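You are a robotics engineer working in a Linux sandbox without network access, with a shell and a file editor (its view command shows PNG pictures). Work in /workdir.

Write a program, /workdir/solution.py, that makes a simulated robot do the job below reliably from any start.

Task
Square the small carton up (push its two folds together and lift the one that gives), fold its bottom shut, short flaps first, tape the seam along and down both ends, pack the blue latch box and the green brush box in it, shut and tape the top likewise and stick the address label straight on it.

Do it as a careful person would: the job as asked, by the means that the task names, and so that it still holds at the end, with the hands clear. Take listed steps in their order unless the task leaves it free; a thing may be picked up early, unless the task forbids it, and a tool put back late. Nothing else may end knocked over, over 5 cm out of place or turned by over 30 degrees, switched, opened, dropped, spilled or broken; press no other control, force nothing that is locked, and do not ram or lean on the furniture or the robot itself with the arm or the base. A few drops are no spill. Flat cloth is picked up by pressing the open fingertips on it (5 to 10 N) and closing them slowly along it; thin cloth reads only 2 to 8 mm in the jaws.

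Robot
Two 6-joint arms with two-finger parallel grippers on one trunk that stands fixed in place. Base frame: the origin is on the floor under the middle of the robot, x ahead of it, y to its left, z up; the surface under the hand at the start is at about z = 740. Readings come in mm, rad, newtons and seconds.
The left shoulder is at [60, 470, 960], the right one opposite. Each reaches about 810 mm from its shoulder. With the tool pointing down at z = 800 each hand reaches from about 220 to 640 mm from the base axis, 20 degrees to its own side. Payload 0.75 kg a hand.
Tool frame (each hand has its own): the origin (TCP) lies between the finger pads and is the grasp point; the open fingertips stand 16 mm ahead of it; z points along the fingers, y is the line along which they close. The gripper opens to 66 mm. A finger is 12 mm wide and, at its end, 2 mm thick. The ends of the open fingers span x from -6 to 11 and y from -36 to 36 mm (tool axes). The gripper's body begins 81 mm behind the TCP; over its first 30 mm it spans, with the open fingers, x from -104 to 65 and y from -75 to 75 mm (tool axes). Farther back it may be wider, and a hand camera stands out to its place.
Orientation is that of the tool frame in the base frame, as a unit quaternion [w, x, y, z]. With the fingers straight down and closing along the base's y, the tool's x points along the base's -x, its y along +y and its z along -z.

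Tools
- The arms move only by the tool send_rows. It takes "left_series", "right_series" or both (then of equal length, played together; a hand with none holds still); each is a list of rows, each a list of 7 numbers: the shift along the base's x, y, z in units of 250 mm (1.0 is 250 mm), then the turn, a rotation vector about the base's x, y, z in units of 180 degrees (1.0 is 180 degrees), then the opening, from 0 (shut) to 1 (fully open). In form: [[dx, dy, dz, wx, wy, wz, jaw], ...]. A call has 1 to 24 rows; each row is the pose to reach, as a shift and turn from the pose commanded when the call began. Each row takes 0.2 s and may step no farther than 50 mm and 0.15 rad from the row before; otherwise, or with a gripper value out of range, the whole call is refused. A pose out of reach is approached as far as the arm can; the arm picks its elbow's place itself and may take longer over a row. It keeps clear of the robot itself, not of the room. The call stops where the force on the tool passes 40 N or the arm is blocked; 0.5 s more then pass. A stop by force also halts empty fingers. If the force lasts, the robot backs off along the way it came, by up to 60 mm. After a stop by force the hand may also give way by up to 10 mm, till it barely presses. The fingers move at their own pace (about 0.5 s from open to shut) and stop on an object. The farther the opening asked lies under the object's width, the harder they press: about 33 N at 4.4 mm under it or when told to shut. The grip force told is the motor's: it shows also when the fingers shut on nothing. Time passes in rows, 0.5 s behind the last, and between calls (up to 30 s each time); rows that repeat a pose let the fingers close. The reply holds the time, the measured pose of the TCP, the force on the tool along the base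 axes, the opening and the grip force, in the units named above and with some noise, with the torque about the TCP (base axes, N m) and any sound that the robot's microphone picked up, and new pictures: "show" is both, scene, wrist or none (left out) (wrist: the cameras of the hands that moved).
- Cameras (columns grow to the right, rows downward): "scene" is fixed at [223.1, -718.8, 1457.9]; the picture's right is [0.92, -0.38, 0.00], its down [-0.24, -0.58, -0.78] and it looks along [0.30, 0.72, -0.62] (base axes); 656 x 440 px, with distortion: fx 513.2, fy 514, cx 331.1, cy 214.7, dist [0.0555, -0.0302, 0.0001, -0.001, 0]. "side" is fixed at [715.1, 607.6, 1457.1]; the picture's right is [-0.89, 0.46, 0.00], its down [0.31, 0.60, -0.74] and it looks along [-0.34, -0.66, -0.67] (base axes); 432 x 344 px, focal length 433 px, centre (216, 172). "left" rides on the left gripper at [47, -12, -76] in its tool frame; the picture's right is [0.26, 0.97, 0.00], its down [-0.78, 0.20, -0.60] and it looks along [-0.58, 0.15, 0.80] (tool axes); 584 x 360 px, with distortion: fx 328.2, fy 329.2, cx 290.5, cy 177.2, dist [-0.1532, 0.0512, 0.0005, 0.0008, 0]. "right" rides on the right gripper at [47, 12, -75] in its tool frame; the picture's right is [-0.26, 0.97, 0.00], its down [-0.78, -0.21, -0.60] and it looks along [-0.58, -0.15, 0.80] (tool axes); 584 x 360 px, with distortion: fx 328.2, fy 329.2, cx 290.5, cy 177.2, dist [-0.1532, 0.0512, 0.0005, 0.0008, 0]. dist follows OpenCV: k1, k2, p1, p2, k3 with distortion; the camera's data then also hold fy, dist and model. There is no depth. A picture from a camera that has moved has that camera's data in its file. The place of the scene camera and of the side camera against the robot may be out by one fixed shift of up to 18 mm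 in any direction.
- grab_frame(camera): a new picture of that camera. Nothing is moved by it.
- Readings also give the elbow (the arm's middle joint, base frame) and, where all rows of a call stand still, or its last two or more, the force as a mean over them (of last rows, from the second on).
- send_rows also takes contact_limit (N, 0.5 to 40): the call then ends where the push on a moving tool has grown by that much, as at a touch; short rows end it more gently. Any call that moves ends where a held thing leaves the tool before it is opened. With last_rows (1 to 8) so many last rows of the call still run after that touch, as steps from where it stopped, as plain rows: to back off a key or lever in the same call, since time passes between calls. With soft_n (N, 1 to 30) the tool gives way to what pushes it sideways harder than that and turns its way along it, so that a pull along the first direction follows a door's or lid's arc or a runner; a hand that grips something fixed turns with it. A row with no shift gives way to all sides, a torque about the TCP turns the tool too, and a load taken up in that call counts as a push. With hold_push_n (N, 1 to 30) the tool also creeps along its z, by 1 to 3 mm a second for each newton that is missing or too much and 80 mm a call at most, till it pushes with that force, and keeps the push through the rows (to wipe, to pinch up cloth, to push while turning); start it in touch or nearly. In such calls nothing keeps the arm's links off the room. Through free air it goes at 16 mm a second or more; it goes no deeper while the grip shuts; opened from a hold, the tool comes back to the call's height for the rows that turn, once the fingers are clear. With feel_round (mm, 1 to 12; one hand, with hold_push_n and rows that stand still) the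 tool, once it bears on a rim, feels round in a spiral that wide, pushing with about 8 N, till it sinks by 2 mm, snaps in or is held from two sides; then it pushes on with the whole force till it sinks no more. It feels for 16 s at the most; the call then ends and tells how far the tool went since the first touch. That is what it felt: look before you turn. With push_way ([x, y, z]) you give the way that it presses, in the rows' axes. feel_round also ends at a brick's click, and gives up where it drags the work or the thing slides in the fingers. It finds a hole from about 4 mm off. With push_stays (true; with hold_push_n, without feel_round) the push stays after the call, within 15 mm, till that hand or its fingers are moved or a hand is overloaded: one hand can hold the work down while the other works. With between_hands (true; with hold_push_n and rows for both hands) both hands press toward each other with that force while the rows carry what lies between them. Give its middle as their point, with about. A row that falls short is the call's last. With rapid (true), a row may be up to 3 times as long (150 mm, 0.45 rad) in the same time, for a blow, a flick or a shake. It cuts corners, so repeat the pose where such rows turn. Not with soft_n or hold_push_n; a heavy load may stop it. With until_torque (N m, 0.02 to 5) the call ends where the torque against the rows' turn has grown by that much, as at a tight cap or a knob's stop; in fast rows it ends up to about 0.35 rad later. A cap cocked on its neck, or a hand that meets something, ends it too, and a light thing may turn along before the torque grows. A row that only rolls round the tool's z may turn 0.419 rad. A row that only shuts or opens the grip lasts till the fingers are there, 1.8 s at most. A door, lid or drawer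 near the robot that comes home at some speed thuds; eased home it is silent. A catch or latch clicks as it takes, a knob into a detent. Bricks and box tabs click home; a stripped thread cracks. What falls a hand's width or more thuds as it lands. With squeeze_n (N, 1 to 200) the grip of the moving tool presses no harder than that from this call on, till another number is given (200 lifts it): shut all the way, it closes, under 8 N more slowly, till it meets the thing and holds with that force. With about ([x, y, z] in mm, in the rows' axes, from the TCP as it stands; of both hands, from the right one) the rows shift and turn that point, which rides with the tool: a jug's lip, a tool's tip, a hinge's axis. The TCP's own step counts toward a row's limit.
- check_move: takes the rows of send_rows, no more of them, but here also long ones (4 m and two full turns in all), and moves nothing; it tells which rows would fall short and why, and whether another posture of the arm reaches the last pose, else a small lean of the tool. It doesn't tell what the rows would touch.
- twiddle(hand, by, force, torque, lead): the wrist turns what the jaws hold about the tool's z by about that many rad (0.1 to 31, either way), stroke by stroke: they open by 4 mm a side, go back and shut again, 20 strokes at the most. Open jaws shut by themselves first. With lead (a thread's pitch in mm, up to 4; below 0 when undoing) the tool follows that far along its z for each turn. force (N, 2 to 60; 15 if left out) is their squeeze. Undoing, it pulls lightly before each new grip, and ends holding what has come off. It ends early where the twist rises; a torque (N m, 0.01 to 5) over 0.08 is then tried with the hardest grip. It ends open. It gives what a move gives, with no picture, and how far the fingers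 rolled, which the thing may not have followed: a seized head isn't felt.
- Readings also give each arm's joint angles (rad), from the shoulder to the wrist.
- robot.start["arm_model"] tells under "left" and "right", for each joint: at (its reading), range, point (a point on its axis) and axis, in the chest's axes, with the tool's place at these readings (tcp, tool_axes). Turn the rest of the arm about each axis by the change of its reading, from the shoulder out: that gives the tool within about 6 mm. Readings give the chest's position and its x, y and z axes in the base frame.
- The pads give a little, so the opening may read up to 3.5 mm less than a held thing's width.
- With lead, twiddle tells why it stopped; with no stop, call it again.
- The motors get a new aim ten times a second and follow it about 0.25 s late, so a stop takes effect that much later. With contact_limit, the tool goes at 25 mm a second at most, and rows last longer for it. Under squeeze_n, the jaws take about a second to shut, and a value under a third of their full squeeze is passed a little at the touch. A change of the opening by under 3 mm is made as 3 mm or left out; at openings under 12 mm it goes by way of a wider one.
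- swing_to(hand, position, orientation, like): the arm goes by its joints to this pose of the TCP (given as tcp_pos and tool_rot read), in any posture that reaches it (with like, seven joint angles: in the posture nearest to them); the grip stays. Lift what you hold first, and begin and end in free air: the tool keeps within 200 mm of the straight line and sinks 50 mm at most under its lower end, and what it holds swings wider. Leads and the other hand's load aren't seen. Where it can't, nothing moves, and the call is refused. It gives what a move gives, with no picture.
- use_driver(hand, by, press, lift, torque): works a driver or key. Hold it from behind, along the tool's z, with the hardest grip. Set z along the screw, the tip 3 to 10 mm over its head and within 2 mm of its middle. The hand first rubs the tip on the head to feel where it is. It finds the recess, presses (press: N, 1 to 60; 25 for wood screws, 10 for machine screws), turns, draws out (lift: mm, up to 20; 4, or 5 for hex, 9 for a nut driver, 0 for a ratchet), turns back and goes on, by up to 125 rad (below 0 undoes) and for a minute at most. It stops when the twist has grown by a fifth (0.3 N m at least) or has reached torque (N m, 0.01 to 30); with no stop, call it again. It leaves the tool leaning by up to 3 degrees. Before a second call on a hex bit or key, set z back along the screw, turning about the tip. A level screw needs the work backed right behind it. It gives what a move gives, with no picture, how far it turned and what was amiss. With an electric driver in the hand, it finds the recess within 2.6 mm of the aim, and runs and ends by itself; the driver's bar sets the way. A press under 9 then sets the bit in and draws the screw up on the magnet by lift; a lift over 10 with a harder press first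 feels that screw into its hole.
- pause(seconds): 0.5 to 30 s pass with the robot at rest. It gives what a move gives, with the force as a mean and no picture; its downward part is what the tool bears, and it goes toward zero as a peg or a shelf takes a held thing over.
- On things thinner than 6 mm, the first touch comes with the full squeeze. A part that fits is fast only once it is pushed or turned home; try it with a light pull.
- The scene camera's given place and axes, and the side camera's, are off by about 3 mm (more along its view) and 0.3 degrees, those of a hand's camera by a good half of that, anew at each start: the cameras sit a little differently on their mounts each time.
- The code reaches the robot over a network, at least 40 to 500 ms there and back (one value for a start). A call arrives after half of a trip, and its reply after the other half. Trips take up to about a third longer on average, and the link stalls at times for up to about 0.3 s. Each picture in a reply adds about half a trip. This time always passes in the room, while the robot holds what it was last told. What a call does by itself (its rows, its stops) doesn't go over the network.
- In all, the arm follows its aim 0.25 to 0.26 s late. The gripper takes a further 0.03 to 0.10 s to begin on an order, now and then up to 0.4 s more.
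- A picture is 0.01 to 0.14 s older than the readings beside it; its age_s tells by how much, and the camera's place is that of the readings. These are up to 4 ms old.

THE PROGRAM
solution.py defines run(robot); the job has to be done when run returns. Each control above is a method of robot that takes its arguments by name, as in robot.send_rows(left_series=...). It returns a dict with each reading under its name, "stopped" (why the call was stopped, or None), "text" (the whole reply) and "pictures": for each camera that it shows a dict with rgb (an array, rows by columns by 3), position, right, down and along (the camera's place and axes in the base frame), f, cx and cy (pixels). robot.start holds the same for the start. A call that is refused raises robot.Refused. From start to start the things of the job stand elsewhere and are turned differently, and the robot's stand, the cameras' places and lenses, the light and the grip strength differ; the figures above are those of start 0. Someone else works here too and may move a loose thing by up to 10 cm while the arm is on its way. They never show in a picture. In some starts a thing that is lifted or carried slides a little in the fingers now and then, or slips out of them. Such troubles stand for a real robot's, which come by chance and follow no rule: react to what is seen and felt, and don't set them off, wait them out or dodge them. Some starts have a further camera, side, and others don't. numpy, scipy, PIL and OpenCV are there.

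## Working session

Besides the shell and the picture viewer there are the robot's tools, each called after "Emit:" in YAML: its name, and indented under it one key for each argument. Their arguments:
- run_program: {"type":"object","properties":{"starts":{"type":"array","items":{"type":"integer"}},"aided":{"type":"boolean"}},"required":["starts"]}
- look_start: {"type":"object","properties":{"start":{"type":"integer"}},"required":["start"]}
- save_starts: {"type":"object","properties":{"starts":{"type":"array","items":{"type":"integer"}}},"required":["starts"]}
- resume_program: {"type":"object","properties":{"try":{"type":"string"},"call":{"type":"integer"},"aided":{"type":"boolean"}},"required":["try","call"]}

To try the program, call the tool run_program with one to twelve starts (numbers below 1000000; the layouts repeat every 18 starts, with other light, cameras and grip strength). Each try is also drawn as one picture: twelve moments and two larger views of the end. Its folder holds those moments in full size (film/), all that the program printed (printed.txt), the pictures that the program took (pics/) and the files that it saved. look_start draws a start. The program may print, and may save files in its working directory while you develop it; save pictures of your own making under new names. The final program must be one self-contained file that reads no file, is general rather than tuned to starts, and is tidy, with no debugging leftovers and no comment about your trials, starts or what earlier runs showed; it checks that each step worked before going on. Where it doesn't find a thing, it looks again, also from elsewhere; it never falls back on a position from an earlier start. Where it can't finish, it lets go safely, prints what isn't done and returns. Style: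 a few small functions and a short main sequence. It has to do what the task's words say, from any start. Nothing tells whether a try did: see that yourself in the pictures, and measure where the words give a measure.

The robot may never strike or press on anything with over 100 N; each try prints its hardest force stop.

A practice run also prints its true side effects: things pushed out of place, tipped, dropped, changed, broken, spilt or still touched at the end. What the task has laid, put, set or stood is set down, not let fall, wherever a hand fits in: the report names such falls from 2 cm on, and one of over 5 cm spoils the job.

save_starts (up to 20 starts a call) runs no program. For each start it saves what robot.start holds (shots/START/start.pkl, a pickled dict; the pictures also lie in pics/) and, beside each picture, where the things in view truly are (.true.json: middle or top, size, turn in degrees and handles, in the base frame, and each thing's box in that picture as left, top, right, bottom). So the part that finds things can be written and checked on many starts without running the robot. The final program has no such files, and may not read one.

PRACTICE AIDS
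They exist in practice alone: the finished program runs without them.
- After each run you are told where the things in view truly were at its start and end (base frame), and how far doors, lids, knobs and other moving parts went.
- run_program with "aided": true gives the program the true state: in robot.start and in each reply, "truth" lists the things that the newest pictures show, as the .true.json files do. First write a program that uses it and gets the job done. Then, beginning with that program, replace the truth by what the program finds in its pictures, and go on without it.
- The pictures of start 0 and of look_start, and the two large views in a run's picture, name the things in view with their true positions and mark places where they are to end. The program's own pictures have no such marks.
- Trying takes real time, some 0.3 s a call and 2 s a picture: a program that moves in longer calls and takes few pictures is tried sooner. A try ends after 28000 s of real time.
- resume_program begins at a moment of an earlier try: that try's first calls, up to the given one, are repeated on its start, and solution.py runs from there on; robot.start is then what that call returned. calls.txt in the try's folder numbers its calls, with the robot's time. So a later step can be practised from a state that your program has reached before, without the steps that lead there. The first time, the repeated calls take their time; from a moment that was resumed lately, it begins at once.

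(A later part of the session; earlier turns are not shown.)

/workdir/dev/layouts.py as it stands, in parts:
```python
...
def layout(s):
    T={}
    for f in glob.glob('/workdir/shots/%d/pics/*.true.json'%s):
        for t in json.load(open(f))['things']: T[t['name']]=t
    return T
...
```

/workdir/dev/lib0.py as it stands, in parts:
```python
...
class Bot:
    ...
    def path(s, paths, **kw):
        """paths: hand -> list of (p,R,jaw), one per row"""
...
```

```bash
cd /workdir && ls && ls dev src && wc -l src/* dev/*.py && cat src/a_motion.py
```

```text
__pycache__
dev
pics
runs
shots
solution.py
src
start0
tmp
dev:
build.py
calib_test.py
calls.py
collect.py
core.py
crop.py
devtools.py
dry.py
e1.py
e10.py
e11.py
e12.py
e13.py
e14.py
e15.py
e16.py
e17.py
e18.py
e19.py
e2.py
e20.py
e21.py
e22.py
e23.py
e24.py
e25.py
e3.py
e4.py
e5.py
e6.py
e7.py
e8.py
e9.py
fake.py
geo.py
gun.py
jointdata.py
kin.py
last.sh
layouts.py
lib0.py
mk.py
mont.py
tools.py
tops.py
vis.py

src:
a_motion.py
   370 src/a_motion.py
     8 dev/build.py
    49 dev/calib_test.py
     7 dev/calls.py
    35 dev/collect.py
   245 dev/core.py
    13 dev/crop.py
    93 dev/devtools.py
    64 dev/dry.py
    25 dev/e1.py
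    23 dev/e10.py
    27 dev/e11.py
    29 dev/e12.py
    43 dev/e13.py
    24 dev/e14.py
    13 dev/e15.py
    11 dev/e16.py
    17 dev/e17.py
    17 dev/e18.py
    32 dev/e19.py
    17 dev/e2.py
    15 dev/e20.py
    22 dev/e21.py
    39 dev/e22.py
    16 dev/e23.py
    13 dev/e24.py
    17 dev/e25.py
    19 dev/e3.py
    24 dev/e4.py
    16 dev/e5.py
    20 dev/e6.py
    17 dev/e7.py
    14 dev/e8.py
    13 dev/e9.py
    50 dev/fake.py
    32 dev/geo.py
    33 dev/gun.py
    30 dev/jointdata.py
    29 dev/kin.py
    25 dev/layouts.py
   111 dev/lib0.py
    12 dev/mk.py
    15 dev/mont.py
    19 dev/tools.py
    12 dev/tops.py
    20 dev/vis.py
  1795 total
"""Squares a flat carton up, shuts and tapes its bottom, packs it, shuts and tapes its top and labels it."""
import itertools
import math

import cv2
import numpy as np
from scipy.ndimage import map_coordinates
from scipy.optimize import least_squares
from scipy.spatial.transform import Rotation

# Lengths are in mm, forces in N; headings, leans and bends are in degrees, joint angles in rad.
X, Y, Z = np.eye(3)
TABLE = 740.
HANDS = ('left', 'right')
SIDE = {'left': 1, 'right': -1}
SHOULDER = {'left': np.array([60., 470., 960.]), 'right': np.array([60., -470., 960.])}
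UPPER, CRANK, FORE, HAND, TIP, SPAN = 300., 60., 300., 199.7, 16., 66.
LOW = np.array([-3.05, -1.81, 0.04, -3.05, -1.83, -3.05])
HIGH = np.array([3.05, 1.22, 3.10, 3.05, 2.19, 3.05])
LAG = np.radians([0.18, 1.2, 0.53, 0.13, 0.17, 0.2])          # friction: how far a moving joint trails its command
GIVE = np.radians([0.3, 0.26, 0.17, 0.7, 0.5, 3.3]) / 1000    # softness of the joints, per N mm


class Failed(Exception):
    """A step did not work."""


def check(holds, trouble):
    if not holds:
        raise Failed(trouble)


# ---------------------------------------------------------------- geometry

def vec(*v):
    return np.array(v, float)


def unit(v):
    return np.asarray(v, float) / np.linalg.norm(v)


def flat(heading):
    return vec(math.cos(math.radians(heading)), math.sin(math.radians(heading)), 0)


def bearing(v):
    return math.degrees(math.atan2(v[1], v[0]))


def nearest(heading, wanted, period=180):
    """The equivalent of a heading that lies nearest to the wanted one."""
    return (heading - wanted + period / 2) % period - period / 2 + wanted


def turn(w):
    return cv2.Rodrigues(np.asarray(w, float))[0]


def rot(axis, degrees):
    return turn(unit(axis) * math.radians(degrees))


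def rotvec(R):
    return Rotation.from_matrix(R).as_rotvec()


def ry(a):
    return np.array([[math.cos(a), 0, math.sin(a)], [0, 1, 0], [-math.sin(a), 0, math.cos(a)]])


def rz(a):
    return np.array([[math.cos(a), -math.sin(a), 0], [math.sin(a), math.cos(a), 0], [0, 0, 1]])


def frame(z, y):
    """Axes with z along z and y as near to y as can be."""
    z = unit(z)
    y = unit(y - z * np.dot(y, z))
    return np.column_stack([np.cross(y, z), y, z])


def tilt(heading, lean, roll=0):
    """The tool pointing down, its fingers leaned toward a heading, rolled about itself."""
    return rz(math.radians(heading)) @ ry(math.radians(180 - lean)) @ rz(math.radians(roll))


def tip(point, R, local=TIP * Z):
    """The tool pose that puts the fingertips, or another point of the tool, at a point."""
    return point - R @ local, R


def moved(pose, by):
    return pose[0] + by, pose[1]


def blend(a, b, t):
    return a[0] + t * (b[0] - a[0]), turn(t * rotvec(b[1] @ a[1].T)) @ a[1]


def steps(a, b, mm, rad):
    longest = max(np.linalg.norm(b[0] - a[0]) / mm, np.linalg.norm(rotvec(b[1] @ a[1].T)) / rad)
    return max(1, math.ceil(longest - 1e-6))


def grid(*ranges):
    return np.array(list(itertools.product(*ranges)), float)


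class Thing:
    """An upright block: its middle, the heading of its length, and half its length, width and height."""

    def __init__(self, centre, heading, half=(0, 0, 0)):
        self.centre, self.heading, self.half = vec(*centre), heading, vec(*half)
        self.along, self.across = flat(heading), flat(heading - 90)
        self.axes = np.array([self.along, self.across, Z])

    def at(self, along, across=0., up=0.):
        return self.centre + vec(along, across, up) @ self.axes

    def local(self, points):
        return (points - self.centre) @ self.axes.T

    def block(self, centre, half):
        return Thing(self.at(*centre), self.heading, half)

    def points(self, n=2):
        return self.centre + grid(*(np.linspace(-h, h, k) for h, k in zip(self.half, (n, n, 2)))) @ self.axes

    def distance(self, points):
        out = np.abs(self.local(points)) - self.half
        return (np.linalg.norm(np.maximum(out, 0), axis=-1) + np.minimum(out.max(axis=-1), 0)).min()


PLINTH = Thing((-130, 0, 730), 0, (300, 700, 100))
BODY = np.vstack([grid((-25, 25), range(-75, 76, 25), (-81, -111)), grid((-104, -78, -52), (-25, 25), (-81, -125)),
                  grid((40, 65), (-32, 0, 32), (-66, -105)), grid((-32, 32), (-32, 32), (-150, -190, -230))])


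def hull(pose, gap):
    """Points on the outside of a hand."""
    fingers = [(x, side * (gap / 2 + 2 + 26 * t), TIP - 97 * t)
               for t in (0, .2, .4, .7) for x in (-6 - 19 * t, 11 + 19 * t) for side in (1, -1)]
    return pose[0] + np.vstack([fingers, BODY]) @ pose[1].T


# ---------------------------------------------------------------- the arms

def forward(hand, q):
    s = -SIDE[hand]
    waist = rz(s * q[0])
    fore = waist @ ry(q[1] + q[2])
    R = fore @ rz(s * q[3]) @ ry(q[4]) @ rz(s * q[5])
    return SHOULDER[hand] + waist @ ry(q[1]) @ vec(CRANK, 0, UPPER) + FORE * fore[:, 2] + HAND * R[:, 2], R


def inverse(hand, pose, near=None):
    """Joint angles for a pose, nearest to near or else in the usual posture; beyond reach the arm is stretched."""
    (p, R), s = pose, -SIDE[hand]
    w = p - HAND * R[:, 2] - SHOULDER[hand]
    upper, crank = math.hypot(UPPER, CRANK), math.atan2(CRANK, UPPER)
    d = np.clip(np.linalg.norm(w), 100, upper + FORE - 1)
    bend = math.acos((d * d - upper ** 2 - FORE ** 2) / (2 * upper * FORE))
    lift = math.atan2(math.hypot(w[0], w[1]), w[2]) - math.atan2(FORE * math.sin(bend), upper + FORE * math.cos(bend))
    q = [s * math.atan2(w[1], w[0]), lift - crank, bend + crank]
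    M = (rz(s * q[0]) @ ry(q[1] + q[2])).T @ R
    options = [vec(*q, s * math.atan2(k * M[1, 2], k * M[0, 2]), k * math.acos(np.clip(M[2, 2], -1, 1)),
                   s * math.atan2(k * M[2, 1], -k * M[2, 0])) for k in (1, -1)]
    if near is None:
        return options[0]
    return min((o + 2 * math.pi * np.round((near - o) / (2 * math.pi)) for o in options), key=lambda o: np.abs(o - near).sum())


def ease(hand, pose):
    """How far, in about mm, a pose lies from the end of the arm's reach, its joints' limits and a straight wrist."""
    q = inverse(hand, pose)
    reach = np.linalg.norm(pose[0] - HAND * pose[1][:, 2] - SHOULDER[hand])
    return min(603 - reach, reach - 230, 150 * (q - LOW).min(), 150 * (HIGH - q).min(), 150 * (q[4] - 0.12))


def droop(hand, q):
    """How far the arm's weight turns its joints from where they are told to be."""
    p, R = forward(hand, q)
    return np.radians([0, 0.0027 * math.hypot(*(p - 100 * R[:, 2] - SHOULDER[hand])[:2]), 0.22, 0, 0, 0])


def give(hand, q, force, local):
    """How far the joints must be told past their angles for a point of the tool to exert a force."""
    if not force.any():
        return np.zeros(6)
    places = [p + R @ local for p, R in (forward(hand, q + d) for d in np.vstack([np.zeros(6), 1e-5 * np.eye(6)]))]
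    return GIVE * ((np.array(places[1:]) - places[0]) @ force) / 1e-5


def axes_of(picture):
    return np.column_stack([picture[k] for k in ('right', 'down', 'along')])


class Arm:
    """One arm: what it reads (q), how far that is off (offset), where it is to be (aim) and what it was told."""

    def __init__(self, hand, start):
        self.hand, self.offset, self.jaw = hand, np.zeros(6), 1.
        self.push, self.point = np.zeros(3), TIP * Z
        self.weight, self.mass = 0., np.zeros(3)
        self.read(start)
        self.settle()
        (p, R), picture = self.reading, start['pictures'][hand]
        self.told = self.told[0], frame(-Z, R[:, 1])
        self.lens, self.askew = (R.T @ (picture['position'] - p), R.T @ axes_of(picture)), np.zeros(6)

    def read(self, reply):
        w, x, y, z = reply[self.hand + '_tool_rot']
        self.reading = vec(*reply[self.hand + '_tcp_pos']), Rotation.from_quat([x, y, z, w]).as_matrix()
        self.q = inverse(self.hand, self.reading, np.delete(reply[self.hand + '_joint angles'], 2))
        self.gap, self.force = reply[self.hand + '_finger_gap'], vec(*reply[self.hand + '_contact_force'])
        self.torque = 1000 * vec(*reply[self.hand + '_wrist_torque'])

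    def settle(self):
        """After a stop, the robot counts from where the arm is."""
        self.told = forward(self.hand, self.q - droop(self.hand, self.q))
        self.aim, self.sag, self.push = self.q + self.offset, np.zeros(6), np.zeros(3)

    @property
    def pose(self):
        return forward(self.hand, self.q + self.offset)

    @property
    def goal(self):
        return forward(self.hand, self.aim)

    @property
    def miss(self):
        return self.pose[0] - self.goal[0]

    def where(self, local=TIP * Z):
        p, R = self.pose
        return p + R @ local

    def commands(self, joints, push):
        """Poses to command for a run of true joint angles, leading each joint by its friction and its load."""
        poses, play, last = [], np.zeros(6), self.aim
        for q, force in zip(joints, np.linspace(self.push, push, len(joints) + 1)[1:]):
            play, last = np.clip(play + (q - last) / math.radians(0.15), -1, 1), q
            rest = q - self.offset + self.sag - droop(self.hand, q)
            rest += give(self.hand, q, force, self.point) + give(self.hand, q, self.weight * Z, self.mass)
            poses.append(forward(self.hand, rest + LAG * play))
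        self.push = push
        return poses + [poses[-1], forward(self.hand, rest)]


class Body:
    """Both arms, moved by true poses among the things on the table."""

    def __init__(self, robot):
        self.robot, self.heard = robot, ''
        self.arm = {h: Arm(h, robot.start) for h in HANDS}
        self.left, self.right = self.arm['left'], self.arm['right']
        self.things = {'plinth': PLINTH}

    def take(self, reply):
        self.heard += reply['text'].partition('heard')[2].partition('\n')[0]
        for arm in self.arm.values():
            arm.read(reply)
        return reply['stopped']

    def wait(self, seconds):
        self.take(self.robot.pause(seconds=seconds))

    def grip(self, hand, jaw):
        self.arm[hand].jaw = jaw
        if self.take(self.robot.send_rows(**{hand + '_series': [[0] * 6 + [jaw]] * 4})):
            self.arm[hand].settle()
        return self.arm[hand].gap

    def play(self, joints, jaws=None, push=None):
        """Runs the arms through lists of joint angles, one a row. False if the robot stopped them."""
        arms = [self.arm[h] for h in joints]
        poses = {a: [a.told] + a.commands(joints[a.hand], (push or {}).get(a.hand, a.push)) for a in arms}
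        rows = {a: [] for a in arms}
        for i in range(1, len(poses[arms[0]])):
            n = max(steps(p[i - 1], p[i], 48, 0.145) for p in poses.values())
            for a in arms:
                rows[a] += [blend(poses[a][i - 1], poses[a][i], k / n) for k in range(1, n + 1)]
        count = len(rows[arms[0]])
        opening = {a: np.interp(range(count), [-1, count - 3], [a.jaw, (jaws or {}).get(a.hand, a.jaw)]) for a in arms}
        for chunk in np.array_split(np.arange(count), math.ceil(count / 24)):
            series = {a.hand + '_series': [[*(rows[a][i][0] - a.told[0]) / 250, *rotvec(rows[a][i][1] @ a.told[1].T) / math.pi,
                                            opening[a][i]] for i in chunk] for a in arms}
            stopped = self.take(self.robot.send_rows(**{k: np.array(v).tolist() for k, v in series.items()}))
            for a in arms:
                a.told, a.jaw = rows[a][chunk[-1]], float(opening[a][chunk[-1]])
                if stopped:
                    a.settle()
            if stopped:
                return False
        for a in arms:
            a.aim = joints[a.hand][-1]
        return True

    def move(self, ways, speed=30, jaws=None, push=None):
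        """Takes each hand straight from pose to pose of its list, both in step; speed is in mm a row."""
        ways = {h: [self.arm[h].goal] + (w if isinstance(w, list) else [w]) for h, w in ways.items()}
        joints = {h: [self.arm[h].aim] for h in ways}
        for i in range(1, min(map(len, ways.values()))):
            n = max(steps(w[i - 1], w[i], speed, min(0.12, speed / 120)) for w in ways.values())
            for h, w in ways.items():
                for k in range(1, n + 1):
                    joints[h].append(np.clip(inverse(h, blend(w[i - 1], w[i], k / n), joints[h][-1]), LOW, HIGH))
        return self.play({h: q[1:] for h, q in joints.items()}, jaws, push)

    def shift(self, by, speed=20, jaws=None, push=None):
        return self.move({h: moved(self.arm[h].goal, d) for h, d in by.items()}, speed, jaws, push)

    def clearance(self, points, ignore=()):
        return min(thing.distance(points) for name, thing in self.things.items() if name not in ignore)

    def room(self, hand, pose, gap=SPAN, ignore=()):
        """The least margin, in mm, of a hand at a pose: to its arm's limits, to the table and to the things."""
        points = hull(pose, gap)
        return min(ease(hand, pose), points[16:, 2].min() - TABLE + 10, self.clearance(points, ignore))

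    def route(self, hand, pose):
        """Joint angles from where the arm is to a pose, going over the things as low as is safe."""
        def points(q):
            return hull(forward(hand, q), SPAN)

        def lifted(q, level):
            return inverse(hand, moved(forward(hand, q), max(0, level - points(q)[:, 2].min()) * Z), q)

        def margin(path):
            return min(min(self.clearance(p), p[:, 2].min() - TABLE) for p in map(points, path))

        ends, paths = [self.arm[hand].aim, np.clip(inverse(hand, pose), LOW, HIGH)], []
        for level in (0, 850, 900, 950, 1000, 1040, 1080):
            stops = [ends[0], lifted(ends[0], level), lifted(ends[1], level), ends[1]]
            paths.append([ends[0]] + [q for a, b in zip(stops, stops[1:])
                                      for q in np.linspace(a, b, math.ceil(np.abs(b - a).max() / 0.11 - 1e-3) + 1)[1:]])
            if margin(paths[-1]) > min(25, margin(ends) - 2):
                return paths[-1]
        return max(paths, key=margin)

    def travel(self, goals, jaws=None):
        """Takes hands through free air to poses, by their joints."""
        for _ in range(3):
            paths = {h: np.array(self.route(h, pose)) for h, pose in goals.items()}
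            times = np.linspace(0, 1, max(3, *map(len, paths.values())))[1:]
            joints = {h: np.column_stack([np.interp(times, np.linspace(0, 1, len(p)), q) for q in p.T]) for h, p in paths.items()}
            if self.play(joints, jaws, {h: np.zeros(3) for h in goals}):
                astray = [self.arm[h] for h in goals if np.abs(self.arm[h].q + self.arm[h].offset - self.arm[h].aim).max() > 0.12]
                if not astray:
                    return
                for arm in astray:
                    arm.settle()
        raise Failed('an arm does not get where it is sent')

    def trim(self, *hands):
        """In free air: brings the hands onto their goals, and learns how far they sag."""
        for _ in range(3):
            off = [self.arm[h] for h in hands if np.linalg.norm(self.arm[h].miss) > 1.5]
            if not off:
                return
            aims = {arm.hand: [arm.aim] for arm in off}
            for arm in off:
                arm.sag = np.clip(arm.sag + 0.7 * (arm.aim - arm.q - arm.offset), -0.03, 0.03)
                arm.aim = arm.q + arm.offset
            self.play(aims)

    def home(self, *hands):
        self.travel({h: tip(vec(310, 370 * SIDE[h], 1000), tilt(-25 * SIDE[h], 10)) for h in hands}, {h: 1 for h in hands})
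```

```bash
cd /workdir && cat dev/tools.py dev/collect.py dev/mk.py dev/fake.py
```

```text
import pickle, base64, time
np.set_printoptions(precision=1, suppress=True, linewidth=200)
LOG = open('log.txt', 'w'); DRY = False
def log(*a): print(*a, file=LOG, flush=True)
class Rec:
    def __init__(s, robot):
        s._r = robot; s.start = robot.start; s.Refused = robot.Refused; s.f = open('calls.pkl', 'wb'); s.n = 0; s.truth = {t['name']: t for t in robot.start.get('truth', [])}; s.last = robot.start; s.time = 0
        pickle.dump(('start', {}, s.strip(robot.start), None), s.f)
    def strip(s, r): return {k: (v if k != 'pictures' else {c: {a: b for a, b in p.items() if a != 'rgb'} for c, p in v.items()}) for k, v in r.items()}
    def __getattr__(s, n):
        def f(**k):
            r = getattr(s._r, n)(**k); s.n += 1; s.last = r; s.time = r.get('time_s', s.time)
            pickle.dump((n, k, s.strip(r), None), s.f); s.f.flush()
            s.truth.update({t['name']: t for t in r.get('truth', [])})
            if r.get('stopped'): log('  #%d STOP' % s.n, r['stopped'][:90])
            for l in r['text'].split('\n'):
                if 'heard' in l: log('  #%d' % s.n, l[:60])
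            return r
        return f
def look_poses(b, hand, target, distance, tilts=(0, 20, 35)):
    lens, axes = b.arm[hand].lens
    sight = frame(axes @ vec(0, -0.15, 1), axes[:, 1])
    toward = bearing(SHOULDER[hand] - target)
    for lean, side in [(0, 0)] + list(itertools.product(tilts[1:], (-60, 0, 60))):
        ray = tilt(toward + 180 + side, lean)
        for roll in range(0, 360, 30):
            R = ray @ rz(math.radians(roll)) @ sight.T
            pose = target - distance * ray[:, 2] - R @ lens, R
            if b.room(hand, pose) > 25: yield pose
def look(b, hand, target, distance, tag):
    poses = list(look_poses(b, hand, target, distance))
    if not poses: log('none', tag); return
    pose = min(poses, key=lambda p: np.abs(inverse(hand, p) - b.arm[hand].aim) @ [3, 3, 3, 1, 1, .7])
    b.travel({hand: pose}); b.robot.grab_frame(camera=hand); log(b.robot.n, tag, hand, np.degrees(b.arm[hand].q), b.arm[hand].miss)
def run(robot):
    b = Body(Rec(robot)); T = b.robot.truth
    b.things['far'] = Thing((900, 0, 870), 0, (270, 900, 140)); b.things['low'] = Thing((450, 0, 778), 0, (250, 900, 38))
    b.home(*HANDS)
    for h, t in (('right', (480, -540)), ('right', (420, -200)), ('left', (450, 220)), ('left', (400, 0))):
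        if t == (450, 220): b.home('right')
        look(b, h, vec(*t, 740), 450, 'survey')
    t = T['small carton']; c = Thing(t['centre'], t['yaw'] + 180)
    for h in HANDS:
        s = SIDE[h]; spots = [c.at(*p) for p in ((-75, 0), (-75 + 150 * s, -90), (-75 + 150 * s, 90))]
        cand = [p for t, dist in zip(spots, (400, 260, 280)) for p in look_poses(b, h, t, dist)]
        if len(cand) < 20: cand += list(look_poses(b, h, spots[1], 420, (0, 40, 50)))
        Q = np.array([inverse(h, p) for p in cand]) * [2, 2, 2, 1, 1.5, .7]; pick = [int(np.linalg.norm(Q - Q.mean(0), axis=1).argmin())]
        while len(pick) < 7: pick.append(int(np.linalg.norm(Q[:, None] - Q[pick], axis=2).min(1).argmax()))
        while pick:
            i = min(pick, key=lambda i: np.abs(inverse(h, cand[i]) - b.arm[h].aim).max()); pick.remove(i)
            b.travel({h: cand[i]}); b.robot.grab_frame(camera=h); log(b.robot.n, 'calib', h, np.degrees(b.arm[h].q), b.arm[h].miss)
        for n in (('blue latch box', 'green brush box', 'address label') if h == 'left' else ('yellow tape gun',)):
            if n in T: look(b, h, vec(*T[n]['centre']), 330 if h == 'right' else 240, n.split()[0])
        b.home(h)
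# usage: mk.py part+part+... [run start mark]     parts are looked for in src/ and dev/
import sys, glob, base64, pickle, os, py_compile
out = ''
for p in sys.argv[1].split('+'):
    f = (glob.glob('/workdir/src/%s_*.py' % p) or ['/workdir/dev/%s.py' % p])[0]; out += ('\n\n' if out else '') + open(f).read()
    if p == 'tools':
        res = None
        if len(sys.argv) > 2:
            d = '/workdir/runs/%03d_start%s' % (int(sys.argv[2]), sys.argv[3]); raw = open(d + '/mark_%s.pkl' % sys.argv[4], 'rb').read()
            res = base64.b64encode(raw).decode(); print('resume', d.split('/')[-1], 'call', pickle.loads(raw)['n'])
        out += 'RESUME = %r\n' % res
open('/workdir/solution.py', 'w').write(out); py_compile.compile('/workdir/solution.py', doraise=True)
"""A perfect robot for dry runs."""
import sys, os, pickle, importlib.util, numpy as np
from scipy.spatial.transform import Rotation
sys.path.insert(0, '/workdir/dev'); os.chdir('/workdir/tmp')
from layouts import layout
spec = importlib.util.spec_from_file_location('sol', '/workdir/solution.py'); S = importlib.util.module_from_spec(spec); spec.loader.exec_module(S); S.DRY = True
def links(h, q):
    s = -S.SIDE[h]; e = S.SHOULDER[h] + S.rz(s * q[0]) @ S.ry(q[1]) @ S.vec(60, 0, 300); p, R = S.forward(h, q); w = p - 200 * R[:, 2]
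    return np.linspace(e, w, 8)
class Fake:
    class Refused(Exception): pass
    def __init__(s, n, truth=None, verbose=False):
        s.start = pickle.load(open('/workdir/shots/%d/start.pkl' % n, 'rb')); s.t = s.n = 0; s.verbose = verbose; s.W = {}; s.tag = ''; s.extra = None
        s.truth = list((truth or layout(n)).values()); s.told, s.q, s.jaw = {}, {}, {}
        for h in S.HANDS:
            a = S.Arm(h, s.start); s.told[h], s.q[h], s.jaw[h] = a.told, a.q - S.droop(h, a.q), 1.
        s.start = dict(s.start, truth=s.truth)
    def reply(s):
        r = dict(time_s=s.t, stopped=None, text='', pictures={}, truth=s.truth)
        for h in S.HANDS:
            q = s.q[h] + S.droop(h, s.q[h]); p, R = S.forward(h, q); x, y, z, w = Rotation.from_matrix(R).as_quat()
            r.update({h + '_tcp_pos': list(p), h + '_tool_rot': [w, x, y, z], h + '_joint angles': list(np.insert(q, 2, 0)), h + '_finger_gap': 66 * s.jaw[h], h + '_contact_force': [0, 0, 0], h + '_wrist_torque': [0, 0, 0]})
        return r
    def warn(s, key, v):
        if v > 0: key = s.tag + ':' + key; s.W[key] = max(s.W.get(key, 0), round(float(v)))
    def send_rows(s, left_series=None, right_series=None, **k):
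        s.n += 1; ser = {h: r for h, r in (('left', left_series), ('right', right_series)) if r}; base = dict(s.told)
        n = len(next(iter(ser.values()))); assert n <= 24
        for i in range(n):
            for h, rows in ser.items():
                r = np.array(rows[i]); p, R = base[h][0] + 250 * r[:3], S.turn(r[3:6] * np.pi) @ base[h][1]; assert 0 <= r[6] <= 1
                assert np.linalg.norm(p - s.told[h][0]) <= 50.01 and np.linalg.norm(S.rotvec(R @ s.told[h][1].T)) <= .1501
                q = S.inverse(h, (p, R), s.q[h]); s.warn(h[0] + 'jump', np.degrees(np.abs(q - s.q[h]).max()) - 28)
                s.told[h], s.q[h], s.jaw[h] = (p, R), q, r[6]
                s.warn(h[0] + 'reach', np.linalg.norm(p - S.HAND * R[:, 2] - S.SHOULDER[h]) - 601)
                for j in range(6): s.warn('%sq%d' % (h[0], j + 1), np.degrees(max(S.LOW[j] - q[j], q[j] - S.HIGH[j])) + 1)
                s.warn(h[0] + 'sing', 8 - np.degrees(q[4]))
            P = {h: S.hull(S.forward(h, s.q[h] + S.droop(h, s.q[h])), 66 * s.jaw[h]) for h in S.HANDS}; L = {h: links(h, s.q[h]) for h in S.HANDS}
            D = lambda a, b: np.linalg.norm(a[:, None] - b[None], axis=2).min()
            s.warn('hands', 18 - D(P['left'], P['right'])); s.warn('links', 50 - min(D(P['left'], L['right']), D(L['left'], P['right']), D(L['left'], L['right']) - 30))
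            for h in ser: s.warn(h[0] + 'plinth', 8 - S.PLINTH.distance(P[h])); s.warn(h[0] + 'table', 748 - P[h][16:, 2].min())
            if s.extra: s.extra(s, P, ser)
        s.t += .2 * n + .9
        if s.verbose: print('#%d' % s.n, s.tag, *['%s%s' % (h[0], np.degrees(s.q[h]).round().astype(int)) for h in ser])
        return s.reply()
    def grab_frame(s, camera): s.n += 1; return dict(text='', pictures={}, truth=s.truth)
    def pause(s, seconds): s.n += 1; s.t += seconds; return s.reply()
if __name__ == '__main__':
    for n in map(int, sys.argv[1].split(',')):
        f = Fake(n, verbose=len(sys.argv) > 2); S.run(f); print(n, '%d s, %d calls' % (f.t, f.n), f.W)
```

```bash
cd /workdir; cat dev/layouts.py; python -c "
import sys; sys.path.insert(0,'dev')
from layouts import layout
for n in range(18):
    L=layout(n); print(n, {k.split()[0]+k.split()[-1][:3]:( [round(x) for x in v['centre'][:2]], round(v['yaw'])) for k,v in L.items()})
"
```

```text
import json,glob,numpy as np,cv2,pickle
def layout(s):
    T={}
    for f in glob.glob('/workdir/shots/%d/pics/*.true.json'%s):
        for t in json.load(open(f))['things']: T[t['name']]=t
    return T
if __name__=='__main__':
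    ims=[]
    for s in range(18):
        T=layout(s); im=np.full((330,460,3),255,np.uint8); k=0.36
        px=lambda x,y:(int(200-y*k),int(325-x*k))
        def rect(c,sz,yaw,col,off=(0,0)):
            a=np.radians(yaw); R=np.array([[np.cos(a),-np.sin(a)],[np.sin(a),np.cos(a)]])
            P=[np.array(c[:2])+R@(np.array([i*sz[0]/2,j*sz[1]/2])+off) for i,j in((1,1),(1,-1),(-1,-1),(-1,1))]
            cv2.polylines(im,[np.array([px(*p) for p in P])],True,col,2)
        for y in(470,-470): cv2.circle(im,px(60,y),5,(0,0,0),-1); cv2.circle(im,px(60,y),int(600*k),(200,200,200),1)
        cv2.line(im,px(170,600),px(170,-800),(120,120,120),1); cv2.line(im,px(0,0),px(900,0),(220,220,220),1)
        o='%2d'%s
        for n,col in(('small carton',(40,120,190)),('blue latch box',(255,0,0)),('green brush box',(0,160,0)),('label feeder',(0,0,0)),('yellow tape gun',(0,200,230)),('carton leaflet',(150,0,150))):
            if n not in T: o+=' | %s -'%n[:5]; continue
            t=T[n]; o+=' | %s %d %d %d'%(n[:5],*t['centre'][:2],t['yaw'])
            if n=='small carton': rect(t['centre'],(370,254),t['yaw'],col,(75,0))
            else: rect(t['centre'],t['size'],t['yaw'],col)
        cv2.putText(im,str(s),(5,20),0,0.7,(0,0,0),2); ims.append(im); print(o)
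    cv2.imwrite('/workdir/tmp/a.png',cv2.resize(np.vstack([np.hstack(ims[i:i+6]) for i in(0,6,12)]),None,fx=.72,fy=.72,interpolation=cv2.INTER_AREA))Traceback (most recent call last):
  File "<string>", line 5, in <module>
    L=layout(n); print(n, {k.split()[0]+k.split()[-1][:3]:( [round(x) for x in v['centre'][:2]], round(v['yaw'])) for k,v in L.items()})
                                                                               ~^^^^^^^^^^
KeyError: 'centre'
```

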